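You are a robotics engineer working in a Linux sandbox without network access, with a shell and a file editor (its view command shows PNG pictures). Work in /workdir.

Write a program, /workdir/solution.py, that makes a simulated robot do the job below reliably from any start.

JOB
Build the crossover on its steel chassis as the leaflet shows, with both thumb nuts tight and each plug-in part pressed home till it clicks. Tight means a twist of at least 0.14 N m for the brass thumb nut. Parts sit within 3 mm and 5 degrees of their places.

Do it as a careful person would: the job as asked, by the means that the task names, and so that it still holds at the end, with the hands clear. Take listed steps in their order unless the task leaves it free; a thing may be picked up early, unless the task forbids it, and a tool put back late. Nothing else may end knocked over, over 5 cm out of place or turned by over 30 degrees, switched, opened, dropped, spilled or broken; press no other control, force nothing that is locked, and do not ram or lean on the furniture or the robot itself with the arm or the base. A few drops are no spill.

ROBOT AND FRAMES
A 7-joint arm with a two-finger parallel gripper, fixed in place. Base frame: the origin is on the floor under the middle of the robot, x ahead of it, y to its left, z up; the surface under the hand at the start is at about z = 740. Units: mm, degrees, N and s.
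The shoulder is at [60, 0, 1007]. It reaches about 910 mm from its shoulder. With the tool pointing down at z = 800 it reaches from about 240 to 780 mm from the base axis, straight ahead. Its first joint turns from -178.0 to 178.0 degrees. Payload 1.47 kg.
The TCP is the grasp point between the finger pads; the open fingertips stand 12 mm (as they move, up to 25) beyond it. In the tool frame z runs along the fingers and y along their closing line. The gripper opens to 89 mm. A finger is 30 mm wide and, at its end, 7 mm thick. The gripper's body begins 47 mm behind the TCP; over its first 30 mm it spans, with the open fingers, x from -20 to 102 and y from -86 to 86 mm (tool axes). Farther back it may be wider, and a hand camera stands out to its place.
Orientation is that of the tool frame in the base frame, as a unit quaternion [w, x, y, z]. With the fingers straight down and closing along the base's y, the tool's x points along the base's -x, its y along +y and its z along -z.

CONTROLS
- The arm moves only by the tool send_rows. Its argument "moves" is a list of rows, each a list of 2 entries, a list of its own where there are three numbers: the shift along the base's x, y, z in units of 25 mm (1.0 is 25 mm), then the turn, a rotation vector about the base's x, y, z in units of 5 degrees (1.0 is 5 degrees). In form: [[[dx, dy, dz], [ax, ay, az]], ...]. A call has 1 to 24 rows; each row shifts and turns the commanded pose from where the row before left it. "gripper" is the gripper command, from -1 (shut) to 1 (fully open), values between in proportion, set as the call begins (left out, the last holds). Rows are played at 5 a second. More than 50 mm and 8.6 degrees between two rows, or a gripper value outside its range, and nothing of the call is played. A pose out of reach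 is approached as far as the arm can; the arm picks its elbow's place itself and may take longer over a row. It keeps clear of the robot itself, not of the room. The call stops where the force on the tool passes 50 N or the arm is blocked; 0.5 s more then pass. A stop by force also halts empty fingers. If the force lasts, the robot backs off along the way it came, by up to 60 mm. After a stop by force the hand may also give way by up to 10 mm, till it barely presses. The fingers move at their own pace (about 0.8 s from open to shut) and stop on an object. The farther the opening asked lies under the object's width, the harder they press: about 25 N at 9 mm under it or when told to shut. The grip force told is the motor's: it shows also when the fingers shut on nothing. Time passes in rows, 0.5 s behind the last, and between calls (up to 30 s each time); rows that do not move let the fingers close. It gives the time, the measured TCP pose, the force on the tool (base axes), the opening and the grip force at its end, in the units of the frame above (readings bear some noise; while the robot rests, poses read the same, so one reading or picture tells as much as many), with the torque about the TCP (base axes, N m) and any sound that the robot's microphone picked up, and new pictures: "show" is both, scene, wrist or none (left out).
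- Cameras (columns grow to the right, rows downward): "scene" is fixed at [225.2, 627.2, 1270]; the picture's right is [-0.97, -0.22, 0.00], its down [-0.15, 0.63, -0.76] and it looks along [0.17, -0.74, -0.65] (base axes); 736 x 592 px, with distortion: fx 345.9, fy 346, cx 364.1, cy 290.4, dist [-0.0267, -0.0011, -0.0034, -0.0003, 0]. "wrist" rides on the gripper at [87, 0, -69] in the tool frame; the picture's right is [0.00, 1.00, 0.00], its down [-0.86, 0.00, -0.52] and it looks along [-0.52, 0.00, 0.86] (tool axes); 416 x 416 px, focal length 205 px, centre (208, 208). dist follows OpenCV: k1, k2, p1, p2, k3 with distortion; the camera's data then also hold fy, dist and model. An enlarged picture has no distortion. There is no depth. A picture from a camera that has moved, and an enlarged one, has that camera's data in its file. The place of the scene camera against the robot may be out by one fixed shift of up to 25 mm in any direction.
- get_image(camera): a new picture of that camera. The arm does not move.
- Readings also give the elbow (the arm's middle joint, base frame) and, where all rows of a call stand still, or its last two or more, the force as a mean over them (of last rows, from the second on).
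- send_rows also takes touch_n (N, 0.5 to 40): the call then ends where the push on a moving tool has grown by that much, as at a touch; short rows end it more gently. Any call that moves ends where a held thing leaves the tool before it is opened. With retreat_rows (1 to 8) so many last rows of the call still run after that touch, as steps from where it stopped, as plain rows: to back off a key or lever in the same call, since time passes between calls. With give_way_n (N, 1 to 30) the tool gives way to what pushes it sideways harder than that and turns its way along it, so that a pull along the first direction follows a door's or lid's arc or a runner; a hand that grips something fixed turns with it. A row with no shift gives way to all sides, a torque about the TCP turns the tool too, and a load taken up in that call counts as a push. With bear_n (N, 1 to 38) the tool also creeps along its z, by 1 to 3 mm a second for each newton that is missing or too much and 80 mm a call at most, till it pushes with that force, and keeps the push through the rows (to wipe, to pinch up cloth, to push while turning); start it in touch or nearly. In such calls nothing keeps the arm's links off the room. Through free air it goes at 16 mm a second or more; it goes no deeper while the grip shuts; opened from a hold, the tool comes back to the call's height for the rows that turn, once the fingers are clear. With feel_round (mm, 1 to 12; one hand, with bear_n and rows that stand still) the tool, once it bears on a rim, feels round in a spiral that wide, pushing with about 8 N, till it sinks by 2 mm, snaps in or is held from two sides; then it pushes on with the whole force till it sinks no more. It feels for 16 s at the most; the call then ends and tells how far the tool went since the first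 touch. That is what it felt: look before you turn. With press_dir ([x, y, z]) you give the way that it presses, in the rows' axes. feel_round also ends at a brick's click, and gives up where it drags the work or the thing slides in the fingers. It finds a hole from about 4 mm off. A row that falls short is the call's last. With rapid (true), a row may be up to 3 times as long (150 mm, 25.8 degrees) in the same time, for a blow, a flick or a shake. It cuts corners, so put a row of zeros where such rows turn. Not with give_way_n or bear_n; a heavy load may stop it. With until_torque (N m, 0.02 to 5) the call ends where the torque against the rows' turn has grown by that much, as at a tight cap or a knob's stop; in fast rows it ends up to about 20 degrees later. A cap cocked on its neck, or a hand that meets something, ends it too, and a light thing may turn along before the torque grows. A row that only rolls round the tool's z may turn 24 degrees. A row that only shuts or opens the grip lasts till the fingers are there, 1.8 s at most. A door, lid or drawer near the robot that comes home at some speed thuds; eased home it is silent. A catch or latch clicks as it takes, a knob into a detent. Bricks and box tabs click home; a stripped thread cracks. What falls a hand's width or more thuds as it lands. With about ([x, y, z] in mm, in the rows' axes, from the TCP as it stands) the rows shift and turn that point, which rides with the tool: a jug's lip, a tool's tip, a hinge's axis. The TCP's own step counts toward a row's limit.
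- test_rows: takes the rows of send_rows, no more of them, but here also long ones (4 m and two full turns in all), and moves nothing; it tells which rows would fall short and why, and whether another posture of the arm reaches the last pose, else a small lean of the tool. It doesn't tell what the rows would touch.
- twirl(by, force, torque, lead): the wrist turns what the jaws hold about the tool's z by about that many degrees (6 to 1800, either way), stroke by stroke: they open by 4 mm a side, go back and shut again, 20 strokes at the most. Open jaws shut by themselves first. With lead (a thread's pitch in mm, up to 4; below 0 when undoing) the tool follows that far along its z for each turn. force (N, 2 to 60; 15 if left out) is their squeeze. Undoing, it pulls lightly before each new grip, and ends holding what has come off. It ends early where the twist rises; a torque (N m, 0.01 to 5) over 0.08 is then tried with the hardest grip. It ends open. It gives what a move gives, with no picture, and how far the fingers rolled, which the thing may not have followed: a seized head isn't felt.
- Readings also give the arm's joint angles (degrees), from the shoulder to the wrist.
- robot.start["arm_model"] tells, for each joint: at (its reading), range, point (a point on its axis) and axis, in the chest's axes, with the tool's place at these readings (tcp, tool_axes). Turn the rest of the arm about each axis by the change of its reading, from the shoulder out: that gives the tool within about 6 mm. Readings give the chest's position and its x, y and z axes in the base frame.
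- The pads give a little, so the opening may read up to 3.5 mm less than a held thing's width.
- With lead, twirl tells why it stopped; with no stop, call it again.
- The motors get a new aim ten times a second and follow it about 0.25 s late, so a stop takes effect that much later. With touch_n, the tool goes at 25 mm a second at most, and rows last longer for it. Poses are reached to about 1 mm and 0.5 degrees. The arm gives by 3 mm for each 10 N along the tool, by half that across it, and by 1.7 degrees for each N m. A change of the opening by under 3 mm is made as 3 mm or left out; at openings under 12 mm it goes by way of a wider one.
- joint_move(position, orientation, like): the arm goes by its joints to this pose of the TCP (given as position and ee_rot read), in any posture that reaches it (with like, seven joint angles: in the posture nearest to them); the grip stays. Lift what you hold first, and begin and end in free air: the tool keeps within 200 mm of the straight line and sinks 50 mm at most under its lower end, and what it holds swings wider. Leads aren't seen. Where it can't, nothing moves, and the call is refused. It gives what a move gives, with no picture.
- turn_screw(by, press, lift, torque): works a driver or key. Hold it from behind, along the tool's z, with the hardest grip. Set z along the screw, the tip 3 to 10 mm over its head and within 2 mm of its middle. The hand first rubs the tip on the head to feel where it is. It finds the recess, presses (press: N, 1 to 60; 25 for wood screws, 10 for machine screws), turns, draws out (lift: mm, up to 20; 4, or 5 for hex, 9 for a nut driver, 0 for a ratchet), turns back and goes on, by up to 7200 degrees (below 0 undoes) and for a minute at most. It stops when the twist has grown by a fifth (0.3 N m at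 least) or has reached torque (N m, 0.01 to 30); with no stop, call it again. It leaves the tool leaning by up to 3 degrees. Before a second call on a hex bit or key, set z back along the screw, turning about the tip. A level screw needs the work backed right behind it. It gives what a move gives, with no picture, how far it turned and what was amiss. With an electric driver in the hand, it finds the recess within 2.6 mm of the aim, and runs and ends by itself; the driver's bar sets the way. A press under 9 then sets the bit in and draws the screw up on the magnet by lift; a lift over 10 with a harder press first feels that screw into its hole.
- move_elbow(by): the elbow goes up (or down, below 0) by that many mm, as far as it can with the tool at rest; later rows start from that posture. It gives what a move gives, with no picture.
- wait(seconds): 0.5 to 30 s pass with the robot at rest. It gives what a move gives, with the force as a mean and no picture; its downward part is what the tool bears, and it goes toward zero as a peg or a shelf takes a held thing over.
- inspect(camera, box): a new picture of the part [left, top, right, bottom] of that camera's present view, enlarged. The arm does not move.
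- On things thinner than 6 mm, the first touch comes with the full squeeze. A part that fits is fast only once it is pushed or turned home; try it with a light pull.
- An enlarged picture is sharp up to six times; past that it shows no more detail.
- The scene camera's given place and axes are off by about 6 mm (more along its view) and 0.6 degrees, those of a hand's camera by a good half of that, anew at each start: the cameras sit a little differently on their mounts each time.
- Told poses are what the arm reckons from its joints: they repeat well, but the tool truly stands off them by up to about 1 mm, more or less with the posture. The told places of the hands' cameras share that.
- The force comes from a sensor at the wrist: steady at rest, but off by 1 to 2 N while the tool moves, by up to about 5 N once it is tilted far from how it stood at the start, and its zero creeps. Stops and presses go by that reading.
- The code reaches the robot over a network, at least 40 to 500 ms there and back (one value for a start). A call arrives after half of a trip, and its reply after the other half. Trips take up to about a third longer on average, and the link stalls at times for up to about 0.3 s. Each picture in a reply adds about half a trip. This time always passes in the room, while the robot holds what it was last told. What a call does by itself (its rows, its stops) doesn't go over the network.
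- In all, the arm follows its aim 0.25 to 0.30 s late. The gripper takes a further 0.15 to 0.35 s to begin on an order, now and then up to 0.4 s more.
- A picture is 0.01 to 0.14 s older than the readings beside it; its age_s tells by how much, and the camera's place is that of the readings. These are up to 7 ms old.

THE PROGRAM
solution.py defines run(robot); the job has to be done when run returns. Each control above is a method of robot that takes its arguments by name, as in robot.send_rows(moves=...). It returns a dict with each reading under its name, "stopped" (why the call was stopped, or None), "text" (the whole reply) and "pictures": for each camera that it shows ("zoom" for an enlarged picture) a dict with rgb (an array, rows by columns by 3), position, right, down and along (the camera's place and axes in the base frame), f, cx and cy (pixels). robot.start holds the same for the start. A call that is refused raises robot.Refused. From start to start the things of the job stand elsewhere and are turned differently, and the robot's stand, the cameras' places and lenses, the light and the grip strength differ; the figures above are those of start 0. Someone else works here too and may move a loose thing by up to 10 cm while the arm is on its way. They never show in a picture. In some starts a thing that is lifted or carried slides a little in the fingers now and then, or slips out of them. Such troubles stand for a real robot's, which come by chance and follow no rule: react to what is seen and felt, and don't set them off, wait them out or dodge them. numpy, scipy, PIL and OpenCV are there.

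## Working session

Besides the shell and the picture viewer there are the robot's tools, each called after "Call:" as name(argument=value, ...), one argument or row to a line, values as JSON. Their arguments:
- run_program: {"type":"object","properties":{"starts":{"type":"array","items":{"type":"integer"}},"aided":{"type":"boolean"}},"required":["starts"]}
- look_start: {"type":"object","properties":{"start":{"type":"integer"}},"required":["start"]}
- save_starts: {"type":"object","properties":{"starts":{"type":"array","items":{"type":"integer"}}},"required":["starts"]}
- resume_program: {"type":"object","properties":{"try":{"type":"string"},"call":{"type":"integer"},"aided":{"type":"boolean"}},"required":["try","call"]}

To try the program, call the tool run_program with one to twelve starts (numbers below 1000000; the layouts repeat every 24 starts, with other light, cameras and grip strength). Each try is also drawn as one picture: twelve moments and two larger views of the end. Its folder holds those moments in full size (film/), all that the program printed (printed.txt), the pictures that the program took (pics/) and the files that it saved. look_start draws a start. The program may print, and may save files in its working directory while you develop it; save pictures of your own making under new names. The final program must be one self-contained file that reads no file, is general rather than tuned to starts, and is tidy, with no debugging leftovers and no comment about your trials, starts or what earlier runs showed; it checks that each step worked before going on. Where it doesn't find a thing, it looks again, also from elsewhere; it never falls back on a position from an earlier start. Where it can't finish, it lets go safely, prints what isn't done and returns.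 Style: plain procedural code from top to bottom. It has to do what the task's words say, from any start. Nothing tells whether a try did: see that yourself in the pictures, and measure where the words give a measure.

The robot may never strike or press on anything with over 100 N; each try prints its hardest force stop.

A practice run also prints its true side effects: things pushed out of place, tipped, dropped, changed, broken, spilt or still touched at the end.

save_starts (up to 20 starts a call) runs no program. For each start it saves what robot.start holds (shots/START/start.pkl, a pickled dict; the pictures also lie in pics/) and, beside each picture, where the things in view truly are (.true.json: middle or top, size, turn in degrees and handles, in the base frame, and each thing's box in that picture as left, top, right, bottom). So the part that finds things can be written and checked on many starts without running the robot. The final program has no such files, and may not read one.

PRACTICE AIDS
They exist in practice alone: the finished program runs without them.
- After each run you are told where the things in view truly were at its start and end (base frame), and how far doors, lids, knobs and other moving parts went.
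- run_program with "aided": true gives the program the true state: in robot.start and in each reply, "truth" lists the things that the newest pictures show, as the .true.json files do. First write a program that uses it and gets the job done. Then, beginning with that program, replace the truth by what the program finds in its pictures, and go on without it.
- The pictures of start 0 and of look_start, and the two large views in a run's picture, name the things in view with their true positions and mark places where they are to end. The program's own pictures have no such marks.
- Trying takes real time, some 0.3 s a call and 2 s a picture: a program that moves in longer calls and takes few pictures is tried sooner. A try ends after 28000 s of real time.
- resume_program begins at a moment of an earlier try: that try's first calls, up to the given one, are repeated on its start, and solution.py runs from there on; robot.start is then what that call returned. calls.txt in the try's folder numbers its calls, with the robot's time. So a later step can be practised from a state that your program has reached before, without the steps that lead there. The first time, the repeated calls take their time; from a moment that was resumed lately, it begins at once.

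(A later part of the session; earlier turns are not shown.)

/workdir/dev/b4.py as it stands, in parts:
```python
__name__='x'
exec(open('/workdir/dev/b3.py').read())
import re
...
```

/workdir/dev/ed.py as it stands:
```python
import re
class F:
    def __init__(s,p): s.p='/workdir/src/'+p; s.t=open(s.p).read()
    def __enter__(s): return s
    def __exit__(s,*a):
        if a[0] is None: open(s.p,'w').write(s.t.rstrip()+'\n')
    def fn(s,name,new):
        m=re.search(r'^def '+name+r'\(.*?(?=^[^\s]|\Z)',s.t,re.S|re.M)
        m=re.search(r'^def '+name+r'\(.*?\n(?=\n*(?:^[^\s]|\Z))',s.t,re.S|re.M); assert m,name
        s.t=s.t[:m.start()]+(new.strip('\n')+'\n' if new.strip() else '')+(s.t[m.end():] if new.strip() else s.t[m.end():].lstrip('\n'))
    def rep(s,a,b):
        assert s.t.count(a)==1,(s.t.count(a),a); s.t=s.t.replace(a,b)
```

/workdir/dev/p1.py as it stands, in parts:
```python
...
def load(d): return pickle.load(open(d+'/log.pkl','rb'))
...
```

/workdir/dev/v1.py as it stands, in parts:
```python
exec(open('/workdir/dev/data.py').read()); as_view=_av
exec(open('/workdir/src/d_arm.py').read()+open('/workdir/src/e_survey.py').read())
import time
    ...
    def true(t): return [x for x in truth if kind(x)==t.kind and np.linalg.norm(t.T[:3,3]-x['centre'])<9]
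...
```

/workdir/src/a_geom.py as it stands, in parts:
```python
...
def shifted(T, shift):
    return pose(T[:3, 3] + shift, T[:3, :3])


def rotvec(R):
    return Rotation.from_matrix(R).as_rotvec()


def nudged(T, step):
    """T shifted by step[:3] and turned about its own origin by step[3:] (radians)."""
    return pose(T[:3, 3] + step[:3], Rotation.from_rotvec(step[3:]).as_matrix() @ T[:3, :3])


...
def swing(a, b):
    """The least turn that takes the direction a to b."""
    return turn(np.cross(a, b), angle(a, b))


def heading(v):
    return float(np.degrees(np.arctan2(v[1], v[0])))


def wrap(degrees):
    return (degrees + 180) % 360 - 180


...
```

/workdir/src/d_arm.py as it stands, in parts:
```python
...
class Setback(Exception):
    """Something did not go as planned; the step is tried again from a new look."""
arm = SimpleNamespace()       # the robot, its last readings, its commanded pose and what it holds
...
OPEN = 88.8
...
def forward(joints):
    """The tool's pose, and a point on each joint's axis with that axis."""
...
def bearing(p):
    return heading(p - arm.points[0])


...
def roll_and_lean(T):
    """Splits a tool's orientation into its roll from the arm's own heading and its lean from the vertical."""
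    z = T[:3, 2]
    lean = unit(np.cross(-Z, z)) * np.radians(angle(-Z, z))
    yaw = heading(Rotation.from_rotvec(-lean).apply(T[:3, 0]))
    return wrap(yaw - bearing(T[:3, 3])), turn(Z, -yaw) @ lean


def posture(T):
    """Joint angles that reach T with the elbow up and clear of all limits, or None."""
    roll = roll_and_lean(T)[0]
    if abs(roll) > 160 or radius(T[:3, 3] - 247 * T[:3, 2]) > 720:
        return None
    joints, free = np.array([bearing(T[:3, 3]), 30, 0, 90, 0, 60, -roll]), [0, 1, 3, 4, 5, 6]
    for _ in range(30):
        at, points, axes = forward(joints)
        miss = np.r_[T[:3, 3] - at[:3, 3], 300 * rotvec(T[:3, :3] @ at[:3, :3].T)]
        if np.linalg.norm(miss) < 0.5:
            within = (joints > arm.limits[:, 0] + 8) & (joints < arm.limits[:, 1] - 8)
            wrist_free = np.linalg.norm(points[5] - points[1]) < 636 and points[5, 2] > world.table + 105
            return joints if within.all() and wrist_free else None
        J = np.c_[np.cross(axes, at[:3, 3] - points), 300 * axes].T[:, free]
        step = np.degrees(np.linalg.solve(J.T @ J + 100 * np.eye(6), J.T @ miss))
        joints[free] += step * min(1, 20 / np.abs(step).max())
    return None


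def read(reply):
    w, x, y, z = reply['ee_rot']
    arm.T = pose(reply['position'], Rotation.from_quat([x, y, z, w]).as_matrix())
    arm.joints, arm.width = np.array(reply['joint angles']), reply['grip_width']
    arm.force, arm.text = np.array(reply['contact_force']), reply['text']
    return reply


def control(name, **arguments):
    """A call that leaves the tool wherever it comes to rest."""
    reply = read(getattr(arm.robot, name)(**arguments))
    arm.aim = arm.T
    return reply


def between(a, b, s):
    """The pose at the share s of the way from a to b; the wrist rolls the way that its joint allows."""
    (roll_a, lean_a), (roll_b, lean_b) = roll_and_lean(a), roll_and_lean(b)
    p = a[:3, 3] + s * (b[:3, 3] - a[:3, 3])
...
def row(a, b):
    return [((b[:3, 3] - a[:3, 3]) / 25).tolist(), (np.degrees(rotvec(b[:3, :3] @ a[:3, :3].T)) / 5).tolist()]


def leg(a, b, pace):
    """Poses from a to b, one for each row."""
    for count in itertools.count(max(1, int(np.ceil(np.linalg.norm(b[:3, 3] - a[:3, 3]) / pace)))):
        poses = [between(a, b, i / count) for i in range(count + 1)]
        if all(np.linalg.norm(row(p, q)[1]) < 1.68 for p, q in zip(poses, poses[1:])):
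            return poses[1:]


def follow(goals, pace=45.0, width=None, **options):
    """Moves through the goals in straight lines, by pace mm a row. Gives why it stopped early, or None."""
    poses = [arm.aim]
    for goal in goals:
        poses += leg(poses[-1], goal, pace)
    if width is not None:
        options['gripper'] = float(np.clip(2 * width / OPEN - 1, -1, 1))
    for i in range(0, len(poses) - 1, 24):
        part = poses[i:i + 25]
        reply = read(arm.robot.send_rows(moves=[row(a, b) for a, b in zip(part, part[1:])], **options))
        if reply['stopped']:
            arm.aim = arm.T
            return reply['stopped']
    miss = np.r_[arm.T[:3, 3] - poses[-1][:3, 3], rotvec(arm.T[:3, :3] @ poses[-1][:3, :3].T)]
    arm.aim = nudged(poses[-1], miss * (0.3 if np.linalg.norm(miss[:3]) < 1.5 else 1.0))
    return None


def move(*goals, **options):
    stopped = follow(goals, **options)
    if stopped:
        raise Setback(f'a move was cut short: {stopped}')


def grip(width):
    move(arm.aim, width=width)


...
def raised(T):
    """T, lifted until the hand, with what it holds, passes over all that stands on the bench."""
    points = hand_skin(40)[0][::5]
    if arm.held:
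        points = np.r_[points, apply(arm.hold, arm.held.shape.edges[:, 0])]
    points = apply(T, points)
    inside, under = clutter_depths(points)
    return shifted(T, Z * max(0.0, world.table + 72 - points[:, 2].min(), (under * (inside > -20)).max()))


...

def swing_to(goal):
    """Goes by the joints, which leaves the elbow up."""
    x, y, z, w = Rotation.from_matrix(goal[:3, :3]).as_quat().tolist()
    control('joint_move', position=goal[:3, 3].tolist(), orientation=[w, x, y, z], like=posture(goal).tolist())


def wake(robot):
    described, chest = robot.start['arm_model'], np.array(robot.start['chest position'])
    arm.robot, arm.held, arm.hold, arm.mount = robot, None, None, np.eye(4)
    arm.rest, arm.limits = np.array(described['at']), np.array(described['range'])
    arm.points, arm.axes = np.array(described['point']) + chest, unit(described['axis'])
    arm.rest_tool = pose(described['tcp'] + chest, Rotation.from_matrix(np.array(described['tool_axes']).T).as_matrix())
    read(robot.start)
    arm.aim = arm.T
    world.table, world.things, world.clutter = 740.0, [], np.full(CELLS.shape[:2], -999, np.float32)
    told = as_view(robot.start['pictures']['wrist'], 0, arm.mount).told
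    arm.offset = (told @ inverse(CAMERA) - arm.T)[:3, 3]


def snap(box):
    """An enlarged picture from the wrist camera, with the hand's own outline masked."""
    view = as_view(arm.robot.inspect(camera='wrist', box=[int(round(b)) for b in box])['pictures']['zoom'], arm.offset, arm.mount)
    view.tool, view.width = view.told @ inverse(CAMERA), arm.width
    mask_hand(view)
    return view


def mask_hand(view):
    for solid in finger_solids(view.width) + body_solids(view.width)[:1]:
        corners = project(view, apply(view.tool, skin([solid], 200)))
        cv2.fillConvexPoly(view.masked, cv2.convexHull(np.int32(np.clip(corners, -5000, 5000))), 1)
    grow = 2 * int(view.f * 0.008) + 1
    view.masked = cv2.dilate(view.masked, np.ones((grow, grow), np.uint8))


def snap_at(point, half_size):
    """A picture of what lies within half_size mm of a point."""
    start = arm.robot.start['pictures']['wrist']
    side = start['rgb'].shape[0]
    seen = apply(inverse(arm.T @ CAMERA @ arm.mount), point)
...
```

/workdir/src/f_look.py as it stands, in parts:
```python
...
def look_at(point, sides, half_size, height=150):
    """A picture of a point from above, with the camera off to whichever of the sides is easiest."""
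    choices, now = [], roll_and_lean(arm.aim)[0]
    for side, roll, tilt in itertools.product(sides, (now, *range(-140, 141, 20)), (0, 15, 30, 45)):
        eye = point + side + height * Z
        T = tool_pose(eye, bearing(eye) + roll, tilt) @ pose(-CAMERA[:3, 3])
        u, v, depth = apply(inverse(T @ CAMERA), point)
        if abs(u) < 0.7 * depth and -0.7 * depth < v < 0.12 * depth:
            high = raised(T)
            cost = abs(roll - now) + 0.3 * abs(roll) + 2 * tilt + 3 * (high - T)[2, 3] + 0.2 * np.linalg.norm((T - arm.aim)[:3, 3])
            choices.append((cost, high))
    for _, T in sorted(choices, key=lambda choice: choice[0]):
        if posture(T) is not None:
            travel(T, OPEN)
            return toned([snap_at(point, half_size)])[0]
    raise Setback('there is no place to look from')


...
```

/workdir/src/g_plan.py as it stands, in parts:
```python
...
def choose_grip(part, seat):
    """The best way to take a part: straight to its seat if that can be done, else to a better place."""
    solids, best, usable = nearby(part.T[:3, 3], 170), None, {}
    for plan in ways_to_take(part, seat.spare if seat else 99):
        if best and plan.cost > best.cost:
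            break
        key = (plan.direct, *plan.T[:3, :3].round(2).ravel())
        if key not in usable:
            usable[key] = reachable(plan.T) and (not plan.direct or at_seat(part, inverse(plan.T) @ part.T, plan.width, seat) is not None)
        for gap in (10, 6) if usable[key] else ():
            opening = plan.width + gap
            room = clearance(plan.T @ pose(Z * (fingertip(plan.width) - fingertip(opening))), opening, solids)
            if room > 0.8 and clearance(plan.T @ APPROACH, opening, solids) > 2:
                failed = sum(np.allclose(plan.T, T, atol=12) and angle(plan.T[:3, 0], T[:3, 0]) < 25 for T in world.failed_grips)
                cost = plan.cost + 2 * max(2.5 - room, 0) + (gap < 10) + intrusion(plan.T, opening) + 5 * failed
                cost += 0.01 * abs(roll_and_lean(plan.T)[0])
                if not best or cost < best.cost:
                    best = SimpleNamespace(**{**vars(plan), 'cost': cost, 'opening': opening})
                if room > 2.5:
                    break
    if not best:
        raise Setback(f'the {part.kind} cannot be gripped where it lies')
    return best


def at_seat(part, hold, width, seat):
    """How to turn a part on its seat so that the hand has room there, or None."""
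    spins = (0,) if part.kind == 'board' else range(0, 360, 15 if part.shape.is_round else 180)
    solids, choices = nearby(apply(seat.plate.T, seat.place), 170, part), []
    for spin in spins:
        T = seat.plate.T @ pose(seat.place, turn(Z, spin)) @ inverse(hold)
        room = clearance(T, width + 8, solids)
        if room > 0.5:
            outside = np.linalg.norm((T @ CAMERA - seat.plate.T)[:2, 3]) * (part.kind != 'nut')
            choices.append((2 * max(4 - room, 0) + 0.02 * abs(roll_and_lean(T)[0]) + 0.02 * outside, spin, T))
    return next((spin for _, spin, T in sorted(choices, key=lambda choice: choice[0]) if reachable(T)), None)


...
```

Call:
run_program(
  starts=[0,13],
)

```text
start 0: the program ran to its end; ended at 221 s after 60 calls; force stops 0; side effects: none; picture: runs/012_start0/film.png
truly, at the start (base frame, mm): crossover chassis middle [600.0, 127.0, 770.0], turned 11.0 degrees; nylon spacer middle [696.0, 490.0, 754.0], turned -6.0 degrees; nylon spacer middle [528.0, 266.0, 746.0], turned -168.0 degrees; circuit board middle [523.0, 415.0, 765.0], turned 16.0 degrees; large copper coil middle [766.0, -64.0, 760.0], turned 43.0 degrees; small copper coil middle [798.0, -175.0, 754.0], turned -166.0 degrees; brass thumb nut middle [724.0, -177.0, 754.0], turned 160.0 degrees; brass thumb nut middle [651.0, -292.0, 746.0], turned -123.0 degrees; can capacitor middle [584.0, 23.0, 753.0], turned -54.0 degrees; can capacitor middle [669.0, -243.0, 758.0], turned 76.0 degrees; film capacitor middle [594.0, -236.0, 757.0], turned 30.0 degrees; film capacitor middle [677.0, -146.0, 755.0], turned -161.0 degrees; ceramic resistor middle [574.0, -128.0, 754.0], turned -45.0 degrees; ceramic resistor middle [531.0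, -216.0, 746.0], turned 102.0 degrees; terminal plug middle [571.0, -188.0, 756.0], turned -156.0 degrees
truly, at the end (base frame, mm): crossover chassis middle [600.0, 127.0, 770.0], turned 11.0 degrees; nylon spacer middle [696.0, 490.0, 754.0], turned -6.0 degrees; nylon spacer middle [528.0, 266.0, 746.0], turned -168.0 degrees; circuit board middle [523.0, 415.0, 765.0], turned 16.0 degrees; large copper coil middle [766.0, -64.0, 760.0], turned 43.0 degrees; small copper coil middle [798.0, -175.0, 754.0], turned -166.0 degrees; brass thumb nut middle [724.0, -177.0, 754.0], turned 160.0 degrees; can capacitor middle [584.0, 23.0, 753.0], turned -54.0 degrees; can capacitor middle [669.0, -243.0, 758.0], turned 76.0 degrees; film capacitor middle [677.0, -146.0, 755.0], turned -161.0 degrees; circuit board rest middle [665.0, 410.0, 750.0], turned -90.0 degrees

start 13: the program ran to its end; ended at 249 s after 76 calls; force stops 0; side effects: none; picture: runs/012_start13/film.png
truly, at the start (base frame, mm): crossover chassis middle [588.0, 121.0, 770.0], turned 172.0 degrees; nylon spacer middle [508.0, 441.0, 746.0], turned -100.0 degrees; nylon spacer middle [434.0, 400.0, 746.0], turned -66.0 degrees; nylon spacer middle [550.0, 243.0, 746.0], turned 19.0 degrees; nylon spacer middle [524.0, 325.0, 746.0], turned 174.0 degrees; circuit board middle [669.0, 444.0, 772.0], turned -10.0 degrees; large copper coil middle [740.0, -85.0, 760.0], turned -90.0 degrees; small copper coil middle [775.0, -179.0, 757.0], turned 14.0 degrees; brass thumb nut middle [795.0, -126.0, 748.0], turned 21.0 degrees; brass thumb nut middle [463.0, -291.0, 746.0], turned -85.0 degrees; can capacitor middle [693.0, 5.0, 753.0], turned -124.0 degrees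; can capacitor middle [690.0, -110.0, 758.0], turned -29.0 degrees; film capacitor middle [527.0, -109.0, 749.0], turned -78.0 degrees; film capacitor middle [653.0, -235.0, 755.0], turned -108.0 degrees; ceramic resistor middle [665.0, -177.0, 754.0], turned 70.0 degrees; ceramic resistor middle [574.0, -137.0, 754.0], turned 158.0 degrees
truly, at the end (base frame, mm): crossover chassis middle [588.0, 121.0, 770.0], turned 172.0 degrees; nylon spacer middle [508.0, 441.0, 746.0], turned -100.0 degrees; nylon spacer middle [434.0, 400.0, 746.0], turned -66.0 degrees; nylon spacer middle [550.0, 243.0, 746.0], turned 19.0 degrees; nylon spacer middle [524.0, 325.0, 746.0], turned 174.0 degrees; circuit board middle [669.0, 444.0, 772.0], turned -10.0 degrees; large copper coil middle [740.0, -85.0, 760.0], turned -90.0 degrees; small copper coil middle [775.0, -179.0, 757.0], turned 14.0 degrees; brass thumb nut middle [795.0, -126.0, 748.0], turned 21.0 degrees; can capacitor middle [693.0, 5.0, 753.0], turned -124.0 degrees; can capacitor middle [690.0, -110.0, 758.0], turned -29.0 degrees; film capacitor middle [527.0, -109.0, 749.0], turned -78.0 degrees; film capacitor middle [653.0, -235.0, 755.0], turned -108.0 degrees; ceramic resistor middle [665.0, -177.0, 754.0], turned 70.0 degrees; ceramic resistor middle [574.0, -137.0, 754.0], turned 158.0 degrees; terminal plug middle [530.0, -226.0, 752.0], turned -13.0 degrees
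```

```bash
cd /workdir && for s in 0 13; do grep "^\*" runs/012_start$s/trace.txt | cut -c1-150 | sed 's/^\* [0-9]* //' | head -42; echo; done; grep -h "out of reach" runs/012_start*/trace.txt | sed 's/.*(row/(row/' | cut -c1-100
```

```text
mode 0
goal 110.3 62.0 miss 1.58 (-15 31 0 100 41 98 -146) (9 34 -29 99 51 107 -153)
goal 104.9 30.0 miss 1.16 (-12 24 0 99 28 73 -128) (18 29 -37 97 43 81 -137)
goal -142.3 9.0 miss 1.20 (8 -4 0 136 9 41 134) (57 -6 -48 136 2 41 139)
goal 98.5 0.00 miss 1.69 (-8 -7 0 138 0 50 -99) (69 -28 -74 136 -32 57 -74)
goal -94.0 62.0 miss 1.05 (33 52 0 67 -54 95 126) (60 61 -47 71 -19 80 112)
goal -44.5 17.0 miss 1.34 (46 40 0 71 11 82 37) (51 40 -7 72 15 83 35)
goal 28.6 45.0 miss 0.68 (-20 32 0 98 67 23 -88) (-21 32 0 98 67 23 -88)
goal 94.6 0.00 miss 0.55 (32 -6 0 137 0 50 -95) (11 -7 21 137 3 50 -97)
goal 128.7 10.0 miss 0.78 (-9 24 0 97 8 66 -135) (-11 24 2 96 8 66 -135)
goal -157.0 10.0 miss 0.39 (32 36 0 77 -4 76 160) (45 37 -20 77 8 76 153)
goal 81.9 45.0 miss 0.92 (8 50 0 63 46 77 -111) (-24 68 64 65 -12 68 -86)
goal -140.6 25.0 miss 1.59 (-14 25 0 103 29 37 116) (-14 24 1 103 28 37 116)
goal 82.5 0.00 miss 1.21 (-30 8 0 119 0 52 -82) (-46 9 17 120 -3 52 -81)
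goal -109.8 0.00 miss 1.05 (31 54 0 49 0 78 110) (24 54 16 49 -13 78 115)
goal 136.0 17.0 miss 1.93 (34 32 0 89 -17 49 -123) (26 32 10 88 -24 51 -119)
goal 127.0 30.0 miss 0.84 (4 7 0 121 20 76 -147) (-6 7 10 121 20 75 -146)
goal 85.6 0.00 miss 1.28 (-23 27 0 93 0 60 -86) (-13 28 -13 93 7 60 -90)
goal -140.7 20.0 miss 1.64 (42 26 0 93 -11 78 150) (41 26 1 93 -12 78 150)
goal 135.0 0.00 miss 2.17 (-18 44 0 64 0 71 -135) (-22 44 8 65 -6 71 -132)
goal 71.2 25.0 miss 0.88 (8 12 0 115 -24 68 -49) (6 12 2 115 -24 68 -49)
goal 67.7 17.0 miss 0.99 (-14 18 0 106 -16 65 -54) (-8 18 -6 106 -15 65 -55)
goal 24.4 25.0 miss 1.25 (35 38 0 74 -9 92 -19) (29 39 9 73 -13 93 -16)
goal 93.7 0.00 miss 1.37 (18 49 0 56 0 74 -94) (8 50 18 56 -15 75 -88)
goal -127.4 30.0 miss 0.89 (28 22 0 101 -20 81 145) (39 22 -13 101 -16 80 141)
goal -145.0 62.0 miss 0.68 (4 42 0 80 -22 117 159) (23 45 -27 80 -11 113 148)
goal 34.9 30.0 miss 0.82 (33 4 0 133 45 26 -76) (130 -25 -99 136 -13 19 -34)
goal 52.4 25.0 miss 1.02 (15 17 0 106 -18 75 -37) (148 -28 -125 105 -36 84 -22)
goal 102.4 20.0 miss 0.88 (12 19 0 104 21 65 -120) (134 -46 -106 104 -27 67 -87)
goal -57.2 30.0 miss 1.76 (19 -1 0 136 -44 41 99) (54 -1 -36 135 -44 42 100)
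goal -62.1 25.0 miss 0.86 (-27 -1 0 130 21 68 40) (54 -5 -80 130 16 66 44)
goal 148.5 9.0 miss 0.85 (23 1 0 131 -7 41 -142) (63 1 -41 131 -6 41 -143)
goal 65.3 30.0 miss 1.45 (20 43 0 72 34 60 -89) (38 47 -30 70 56 70 -98)
goal -20.6 10.0 miss 1.25 (22 47 0 62 -4 61 23) (49 60 -55 60 45 70 3)
goal -120.3 17.0 miss 1.53 (10 -19 0 151 23 43 97) (118 46 -116 147 62 72 68)
goal -106.0 25.0 miss 0.64 (24 27 0 95 30 57 82) (70 46 -64 91 67 80 65)
goal -138.7 33.0 miss 0.82 (8 22 0 108 45 34 99) (61 47 -71 105 85 66 84)
goal 129.1 62.0 miss 1.24 (-21 47 0 72 33 114 -148) (1 54 -38 69 52 126 -160)
goal -150.2 62.0 miss 173.8 (49 57 0 54 -21 128 157) (-48 -34 76 154 174 23 -138)
   swung -0.34 0.86 (50 57 -2 54 -20 128 156)
goal -81.3 9.0 miss 0.95 (38 20 0 103 10 59 73) (24 20 16 104 4 59 77)
goal 53.1 20.0 miss 0.65 (12 47 0 63 20 60 -66) (-7 52 33 64 -10 58 -53)

mode 1
goal 110.3 62.0 miss 0.82 (-15 31 0 100 41 98 -146) (2 32 -20 99 48 104 -151)
   swung -2.62 0.29 (-16 31 1 100 41 98 -145)
goal 104.8 30.0 miss 1.04 (-12 24 0 99 28 73 -128) (-8 24 -5 98 30 74 -129)
goal -142.3 9.0 miss 0.91 (8 -4 0 136 9 41 134) (12 -4 -3 136 8 41 134)
goal 98.5 0.00 miss 1.14 (-8 -7 0 138 0 50 -98) (9 -8 -17 138 -3 50 -96)
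goal -94.0 62.0 miss 1.10 (33 52 0 67 -54 95 126) (34 52 -2 67 -52 94 126)
goal -44.5 17.0 miss 1.58 (46 40 0 71 11 82 37) (24 44 35 72 -11 82 50)
   swung -11.8 0.48 (46 40 0 71 11 82 38)
goal 28.6 45.0 miss 1.74 (-20 32 0 98 67 23 -88) (-30 32 13 99 59 18 -84)
goal 94.5 0.00 miss 1.87 (32 -6 0 137 0 50 -95) (0 -8 32 137 6 50 -99)
   swung 0.00 0.55 (32 -6 1 137 0 50 -95)
goal 128.6 10.0 miss 1.65 (-9 24 0 97 8 66 -135) (4 24 -16 96 15 68 -140)
goal -157.0 10.0 miss 1.02 (32 36 0 77 -4 76 160) (59 42 -41 77 21 79 145)
   swung -16.5 0.13 (32 36 0 77 -4 76 159)
goal 81.8 45.0 miss 1.09 (8 50 0 63 46 77 -111) (-26 73 72 64 -22 70 -80)
   swung -68.3 0.47 (7 50 2 63 45 77 -110)
goal -140.6 25.0 miss 0.76 (-14 25 0 103 29 37 116) (30 38 -56 100 64 55 98)
   swung -40.8 0.54 (-13 25 -1 103 29 38 116)
goal 82.4 0.00 miss 0.71 (-30 8 0 119 0 52 -82) (-42 9 12 119 -3 52 -81)
goal -109.8 0.00 miss 2.09 (31 54 0 49 0 78 110) (25 54 13 48 -11 78 114)
goal 136.0 17.0 miss 4.2 (34 32 0 89 -17 49 -123) (24 32 13 89 -26 51 -114)
   swung -2.18 0.56 (33 32 1 89 -18 49 -122)
goal 127.0 30.0 miss 0.67 (4 7 0 121 20 76 -147) (4 7 0 121 20 76 -147)
goal 85.5 0.00 miss 1.40 (-23 27 0 93 0 60 -86) (-6 28 -21 92 11 61 -93)
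   swung -3.4 0.95 (-23 27 0 93 0 60 -86)
goal -140.8 20.0 miss 1.17 (42 26 0 93 -11 78 150) (31 27 13 92 -16 79 154)
goal 135.0 0.00 miss 1.98 (-18 44 0 64 0 71 -135) (-29 46 20 63 -14 72 -128)
goal 71.2 25.0 miss 0.57 (8 12 0 115 -24 68 -49) (-7 13 15 114 -26 69 -47)
goal 67.7 17.0 miss 0.90 (-14 18 0 106 -16 65 -54) (-19 18 6 106 -18 66 -52)
goal 24.4 25.0 miss 0.73 (35 38 0 74 -9 92 -19) (21 40 21 73 -19 94 -12)
   swung -3.6 0.22 (35 38 0 74 -8 92 -19)
goal 93.7 0.00 miss 1.29 (18 49 0 56 0 75 -94) (12 49 11 58 -8 74 -90)
goal -127.4 30.0 miss 0.38 (28 22 0 101 -20 81 145) (50 24 -26 101 -12 79 138)
   swung -3.8 0.38 (28 22 0 101 -20 81 144)
goal -145.1 62.0 miss 0.61 (4 42 0 80 -22 117 159) (16 43 -16 81 -16 114 153)
goal 34.9 30.0 miss 0.27 (33 4 0 133 45 26 -76) (131 -22 -99 136 -4 17 -41)
   swung -0.00 0.67 (37 4 -4 133 46 26 -77)
goal 52.3 25.0 miss 1.29 (15 17 0 106 -18 75 -37) (30 18 -16 106 -13 75 -40)
goal 102.4 20.0 miss 0.96 (12 19 0 104 21 65 -120) (15 20 -3 104 22 65 -121)
goal -57.2 30.0 miss 1.19 (19 -1 0 136 -44 41 99) (4 -1 14 136 -43 41 98)
goal -62.2 25.0 miss 0.86 (-27 -1 0 130 21 68 40) (-12 -1 -14 130 21 68 40)

(row 15: the arm would meet the robot's body; short by 10.0 mm and 7.0 degrees)"]
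(row 1: the arm would meet the robot's body; short by 11.0 mm and 8.0 degrees)"]
(row 1: joint 5, 6 at its end (1 is at the shoulder); short by 3.0 mm and 2.0 degrees)']
```

```bash
cd /workdir && grep -v "^\*" runs/012_start13/trace.txt | grep -B1 joint_move | cut -c1-170 | head -24; grep -v "^\*" runs/012_start0/trace.txt | grep -B1 joint_move | cut -c1-170; head -c 600 runs/011_start13/calls.txt | head -3; grep twirl runs/011_start13/trace.txt | grep -v "^\*" | cut -c1-420 | head -5;  grep "bear_n': 28" runs/011_start13/trace.txt | grep -v "^\*" | cut -c1-520
```

```text
1 3.4 joint_move {} p[590.1, 90.0, 1010.5] f[0.0, -0.2, 0.1] m[-0.02, -0.02, -0.02] w88.8 j[3, -5, 8, 124, -7, 36, 15] 
2 7.2 send_rows {'moves': 15} p[498.3, 58.5, 894.4] f[0.4, -0.6, -0.1] m[0.14, 0.1, 0.06] w88.8 j[2, 32, -20, 99, 48, 104, -151] 
3 8.6 joint_move {} p[498.6, 59.3, 895.0] f[0.5, -0.4, 0.4] m[0.07, 0.07, 0.07] w88.8 j[-16, 31, 1, 100, 41, 98, -145] 
--
10 34.7 send_rows {'moves': 15} p[439.6, 458.6, 895.3] f[0.3, 0.4, 0.1] m[-0.03, 0.05, 0.02] w88.8 j[24, 44, 35, 72, -11, 82, 50] 
11 36.3 joint_move {} p[440.9, 457.6, 895.1] f[0.0, -0.2, 0.3] m[0.04, 0.0, 0.01] w88.8 j[46, 40, 0, 71, 11, 82, 38] 
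--
13 46.6 send_rows {'moves': 18} p[402.6, 216.7, 895.4] f[-0.1, -0.1, 0.0] m[0.01, -0.01, -0.01] w88.8 j[0, -8, 32, 137, 6, 50, -99] 
14 48.2 joint_move {} p[404.2, 218.1, 894.8] f[0.2, 0.0, 0.2] m[0.0, 0.02, 0.0] w88.8 j[32, -6, 1, 137, 0, 50, -95] 
--
17 60.2 send_rows {'moves': 7} p[573.2, 299.3, 895.0] f[-0.2, -0.1, 0.1] m[0.02, -0.03, 0.0] w88.8 j[59, 42, -41, 77, 21, 79, 145] 
18 61.9 joint_move {} p[574.2, 299.6, 895.0] f[-0.4, 0.0, 0.3] m[0.01, -0.05, 0.01] w88.8 j[32, 36, 0, 77, -4, 76, 159] 
--
20 69.1 send_rows {'moves': 4} p[692.3, 248.8, 895.7] f[0.5, -0.4, 0.1] m[0.08, 0.07, 0.08] w88.8 j[-26, 73, 72, 64, -22, 70, -80] 
21 71.5 joint_move {} p[691.1, 248.5, 895.0] f[0.5, -0.1, -0.3] m[0.08, 0.09, 0.08] w88.8 j[7, 50, 2, 63, 45, 77, -110] 
--
23 79.5 send_rows {'moves': 8} p[684.8, -109.7, 894.6] f[-0.8, -0.3, 0.0] m[0.04, -0.1, -0.02] w88.8 j[30, 38, -56, 100, 64, 55, 98] 
24 81.5 joint_move {} p[684.9, -110.7, 895.4] f[0.1, -0.3, 0.0] m[0.03, -0.01, 0.01] w88.8 j[-13, 25, -1, 103, 29, 38, 116] 
--
29 100.4 send_rows {'moves': 6} p[618.8, 337.2, 894.5] f[-0.1, 0.2, 0.2] m[-0.04, -0.02, -0.02] w88.8 j[24, 32, 13, 89, -26, 51, -114] 
30 101.8 joint_move {} p[622.7, 338.0, 894.6] f[-0.1, 0.1, 0.1] m[-0.05, -0.03, -0.02] w88.8 j[33, 32, 1, 89, -18, 49, -122] 
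--
32 107.2 send_rows {'moves': 12} p[604.2, -232.6, 896.3] f[0.2, 0.2, 0.0] m[-0.04, 0.01, 0.01] w88.8 j[-6, 28, -21, 92, 11, 61, -93] 
33 108.6 joint_move {} p[603.9, -231.4, 894.4] f[-0.2, -0.3, 0.2] m[0.03, -0.04, 0.01] w88.8 j[-23, 27, 0, 93, 0, 60, -86] 
1 4.0 joint_move {} p[590.1, 89.7, 1009.9] f[-0.4, 0.2, 0.1] m[-0.02, -0.04, -0.01] w88.8 j[13, -4, -2, 124, -8, 37, 16] 
--
52 189.2 send_rows {'moves': 5} p[482.6, 120.8, 894.9] f[-0.4, -0.6, 0.5] m[0.04, 0.07, 0.06] w88.8 j[-48, -34, 76, 154, 174, 23, -138] ["out of reach, approached as far 
53 196.1 joint_move {} p[428.0, 285.8, 895.4] f[-0.3, -0.3, 0.5] m[0.09, -0.04, 0.02] w88.8 j[50, 57, -2, 54, -20, 128, 156] 
1 3.4 s joint_move
2 4.6 s send_rows
3 4.8 s inspect
274 507.8 twirl {'by': 1080, 'lead': 1.0, 'torque': 0.2} p[652.8, 85.9, 824.3] f[-0.4, 0.2, 0.6] m[-0.03, -0.05, 0.0] w32.4 ['mean force: [-0.34, 0.27, 0.58]', 'fingers rolled: 1080.0', 'strokes: 7']
275 567.7 twirl {'by': 1080, 'lead': 1.0, 'torque': 0.2} p[652.5, 86.0, 822.6] f[-0.4, 0.1, 0.7] m[-0.01, -0.06, 0.0] w32.4 ['mean force: [-0.42, 0.12, 0.65]', 'fingers rolled: 910.0', 'strokes: 6']
276 600.4 twirl {'by': 1080, 'lead': 1.0, 'torque': 0.2} p[652.3, 86.1, 822.1] f[-0.4, 0.3, 0.7] m[-0.04, -0.06, 0.0] w32.4 ['mean force: [-0.3, 0.33, 0.77]', 'fingers rolled: 184.0', 'strokes: 4', 'stopped: the twist at the wrist rose to the torque asked for']
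277 612.8 twirl {'by': 1080, 'lead': 1.0, 'torque': 0.2} p[652.8, 85.9, 822.1] f[-0.5, 0.6, 0.7] m[-0.08, -0.07, 0.0] w32.4 ['mean force: [-0.48, 0.55, 0.67]', 'fingers rolled: 1.0', 'strokes: 2', 'stopped: the twist at the wrist rose to the torque asked for']
278 624.4 twirl {'by': 1080, 'lead': 1.0, 'torque': 0.2} p[653.1, 85.7, 822.2] f[-0.3, 0.2, 0.7] m[-0.02, -0.04, 0.0] w32.4 ['mean force: [-0.13, 0.28, 0.69]', 'fingers rolled: 0.0', 'strokes: 2', 'stopped: the twist at the wrist rose to the torque asked for']
348 913.2 send_rows {'moves': 6, 'bear_n': 28, 'feel_round': 3} p[552.9, 80.6, 801.4] f[0.2, 0.5, 0.7] m[-0.01, -0.09, -0.01] w26.1 ['mean force: [-3.71, -0.45, 11.89]', "joints allow a turn about the tool's z of: [220.0, -170.0]", 'the tool went since the first touch: [-1.0, -0.3, -4.1]', 'heard: snap', 'stopped in row 6: it sank and bears again, or is held from two sides; the commanded pose is now the measured one']
392 986.3 send_rows {'moves': 6, 'bear_n': 28, 'feel_round': 3} p[509.4, 90.0, 803.2] f[-0.4, 0.1, 1.4] m[0.03, -0.08, -0.01] w19.5 ['mean force: [-3.1, -0.16, 10.65]', "joints allow a turn about the tool's z of: [40.0, -350.0]", 'the tool went since the first touch: [-1.1, 0.1, -4.3]', 'heard: snap', 'stopped in row 6: it sank and bears again, or is held from two sides; the commanded pose is now the measured one']
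```

```bash
cd /workdir && cat > /tmp/e.py <<'EOF'
import sys; sys.path.insert(0,'/workdir/dev')
from ed import F
with F('d_arm.py') as f:
    f.fn('roll_and_lean','''
def roll_of(T):
    """How far the tool is rolled from the arm's own heading."""
    return wrap(heading(swing(T[:3, 2], -Z) @ T[:3, 0]) - bearing(T[:3, 3]))
''')
    f.rep("roll = roll_and_lean(T)[0]","roll = roll_of(T)")
    f.fn('control','''
def control(name, **arguments):
    """A call that leaves the tool wherever it comes to rest."""
    try:
        reply = read(getattr(arm.robot, name)(**arguments))
    except arm.robot.Refused as refusal:
        raise Setback(f'{name} was refused: {refusal}')
    arm.aim = arm.T
    return reply
''')
    f.fn('between','')
    f.fn('row','''
def difference(a, b):
    """The step that nudges the pose a to b."""
    return np.r_[b[:3, 3] - a[:3, 3], rotvec(b[:3, :3] @ a[:3, :3].T)]
''')
    f.fn('leg','''
def leg(a, b, pace):
    """The rows that lead from a to b."""
    shift, spin = np.split(difference(a, b), 2)
    count = max(1, int(np.ceil(np.linalg.norm(shift) / pace)), int(np.ceil(np.degrees(np.linalg.norm(spin)) / 8.4)))
    return [[(shift / count / 25).tolist(), (np.degrees(spin) / count / 5).tolist()]] * count
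''')
    f.fn('follow','''
def follow(goals, pace=45.0, width=None, **options):
    """Moves through the goals in straight lines, by pace mm a row. Gives why it stopped early, or None."""
    rows = [row for a, b in zip([arm.aim, *goals], goals) for row in leg(a, b, pace)]
    if width is not None:
        options['gripper'] = float(np.clip(2 * width / OPEN - 1, -1, 1))
    for i in range(0, len(rows), 24):
        stopped = control('send_rows', moves=rows[i:i + 24], **options)['stopped']
        if stopped or 'out of reach' in arm.text:
            return stopped or 'out of reach'
    miss = difference(goals[-1], arm.T)
    arm.aim = nudged(goals[-1], miss * (0.3 if np.linalg.norm(miss[:3]) < 1.5 else 1.0))
    return None
''')
    f.rep("world.table + 72 - points","world.table + 80 - points")
    f.fn('swing_to','')
    f.fn('travel','''
def swing_to(goal):
    """Goes by the joints, which leaves the elbow up."""
    x, y, z, w = Rotation.from_matrix(goal[:3, :3]).as_quat().tolist()
    stopped = control('joint_move', position=goal[:3, 3].tolist(), orientation=[w, x, y, z], like=posture(goal).tolist())['stopped']
    if stopped:
        raise Setback(f'a swing was cut short: {stopped}')


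def rise(width=None):
    """Lifts the hand clear of everything, and only then sets its opening."""
    if (raised(arm.aim) - arm.aim)[2, 3] > 3:
        move(raised(arm.aim), pace=20)
    if width is not None and abs(width - arm.width) > 2:
        grip(width)


def travel(goal, width=None):
    """Straight up, across and gently down to the goal. On the way across, the arm's own path may sag."""
    rise(width)
    end = raised(goal)
    joints, shares = posture(end), np.linspace(0, 1, 11)
    if joints is None:
        raise Setback('a place is out of reach')
    sags = np.array([(raised(T) - T)[2, 3] for T in (forward(arm.joints + s * (joints - arm.joints))[0] for s in shares)])
    for first, last in sorted(itertools.product((0, 15, 35, 60, 100, 160), repeat=2), key=lambda lifts: lifts[0] * 1.1 + lifts[1]):
        if (sags - first - shares * (last - first)).max() < 7 and posture(shifted(end, Z * last)) is not None:
            break
    else:
        raise Setback('there is no clear way')
    if first:
        move(shifted(arm.aim, Z * first))
    if first or last or np.abs(joints - arm.joints).max() > 20 or follow([end]):
        swing_to(shifted(end, Z * last))
    if last:
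        move(end)
    if (end - goal)[2, 3] > 1:
        move(goal, pace=5, touch_n=8)
''')
with F('f_look.py') as f:
    f.rep("now = [], roll_and_lean(arm.aim)[0]","now = [], roll_of(arm.aim)")
    f.rep("if abs(u) < 0.7 * depth and -0.7 * depth < v < 0.12 * depth:","if max(abs(u), -v) < depth - half_size and v < 0.12 * depth:")
with F('g_plan.py') as f:
    f.rep("abs(roll_and_lean(plan.T)[0])","abs(roll_of(plan.T))"); f.rep("abs(roll_and_lean(T)[0])","abs(roll_of(T))")
EOF
python3 /tmp/e.py
python3 - <<'EOF'
import json,glob,pickle,numpy as np
for s in range(20):
    f=glob.glob(f'/workdir/shots/{s}/pics/*scene*.true.json')[0]; d=json.load(open(f)); d=d if isinstance(d,list) else d.get('things',d)
    c=[t for t in d if 'chassis' in t['name']][0]; b=[t for t in d if t['name']=='circuit board']
    a=np.radians(c['yaw']); R=np.array([[np.cos(a),-np.sin(a)],[np.sin(a),np.cos(a)]])
    r=max(np.linalg.norm(R@p+c['centre'][:2]-np.array([60,0])) for p in [(-105,-60),(105,-60),(105,60),(-105,60)])
    st=pickle.load(open(f'/workdir/shots/{s}/start.pkl','rb'))
    print(s,c['centre'][:2],c['yaw'],c['foot_top_z'][0],'r%.0f'%r,'board',b and (b[0]['centre'],b[0]['yaw'],b[0]['tilt']),'spacers',sum('spacer' in t['name'] for t in d),st['chest position'])
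EOF
```

```text
0 [600.0, 127.0] 11.0 740.0 r664 board ([523.0, 415.0, 765.0], 16.0, 7) spacers 2 [-0.0, 0.1, 1007.2]
1 [715.0, 170.0] -90.0 740.0 r766 board ([565.0, 402.0, 768.0], -172.0, 8) spacers 2 [-0.0, -0.2, 1007.0]
2 [617.0, 18.0] 87.0 740.0 r634 board ([620.0, 294.0, 772.0], 164.0, 0) spacers 3 [0.0, 0.0, 1006.8]
3 [615.0, 236.0] 90.0 740.0 r703 board ([641.0, 516.0, 772.0], 67.0, 0) spacers 2 [-0.1, 0.0, 1006.9]
4 [637.0, 168.0] 98.0 740.0 r682 board ([627.0, 493.0, 772.0], -23.0, 0) spacers 3 [-0.0, 0.1, 1007.0]
5 [572.0, 132.0] -154.0 740.0 r645 board ([735.0, 418.0, 772.0], 1.0, 0) spacers 4 [0.1, -0.2, 1007.0]
6 [681.0, 219.0] -92.0 740.0 r757 board ([513.0, 496.0, 768.0], -130.0, 8) spacers 1 [0.0, 0.0, 1007.0]
7 [719.0, 186.0] -89.0 740.0 r774 board ([630.0, 501.0, 772.0], 20.0, 0) spacers 2 [-0.1, 0.0, 1007.1]
8 [737.0, 174.0] -87.0 740.0 r784 board ([668.0, 512.0, 772.0], -165.0, 0) spacers 3 [-0.0, -0.0, 1007.0]
9 [677.0, 132.0] -93.0 740.0 r721 board ([678.0, 385.0, 772.0], 7.0, 0) spacers 4 [0.1, 0.0, 1006.8]
10 [601.0, 74.0] -4.0 740.0 r662 board ([594.0, 346.0, 772.0], -66.0, 0) spacers 0 [-0.1, 0.1, 1007.1]
11 [685.0, 162.0] -85.0 740.0 r728 board ([554.0, 435.0, 770.0], 144.0, 8) spacers 2 [0.0, 0.0, 1006.9]
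12 [641.0, 72.0] -85.0 740.0 r657 board ([652.0, 373.0, 772.0], -15.0, 0) spacers 4 [-0.1, -0.1, 1006.9]
13 [588.0, 121.0] 172.0 740.0 r661 board ([669.0, 444.0, 772.0], -10.0, 0) spacers 4 [-0.1, -0.1, 1007.2]
14 [665.0, 120.0] -90.0 740.0 r702 board ([671.0, 411.0, 772.0], 143.0, 0) spacers 3 [-0.3, 0.1, 1007.0]
15 [721.0, 185.0] -87.0 740.0 r773 board ([695.0, 489.0, 772.0], -173.0, 0) spacers 4 [-0.1, -0.0, 1007.2]
16 [693.0, 70.0] -90.0 740.0 r715 board ([527.0, 376.0, 769.0], -16.0, 9) spacers 2 [-0.1, -0.1, 1007.0]
17 [629.0, 184.0] 11.0 740.0 r711 board ([672.0, 422.0, 772.0], -162.0, 0) spacers 3 [-0.1, -0.1, 1007.0]
18 [599.0, 219.0] 166.0 740.0 r702 board ([507.0, 476.0, 768.0], 32.0, 7) spacers 2 [-0.1, -0.1, 1007.1]
19 [762.0, 160.0] 97.0 740.0 r796 board ([656.0, 466.0, 769.0], 92.0, 9) spacers 4 [-0.0, 0.2, 1007.1]
```

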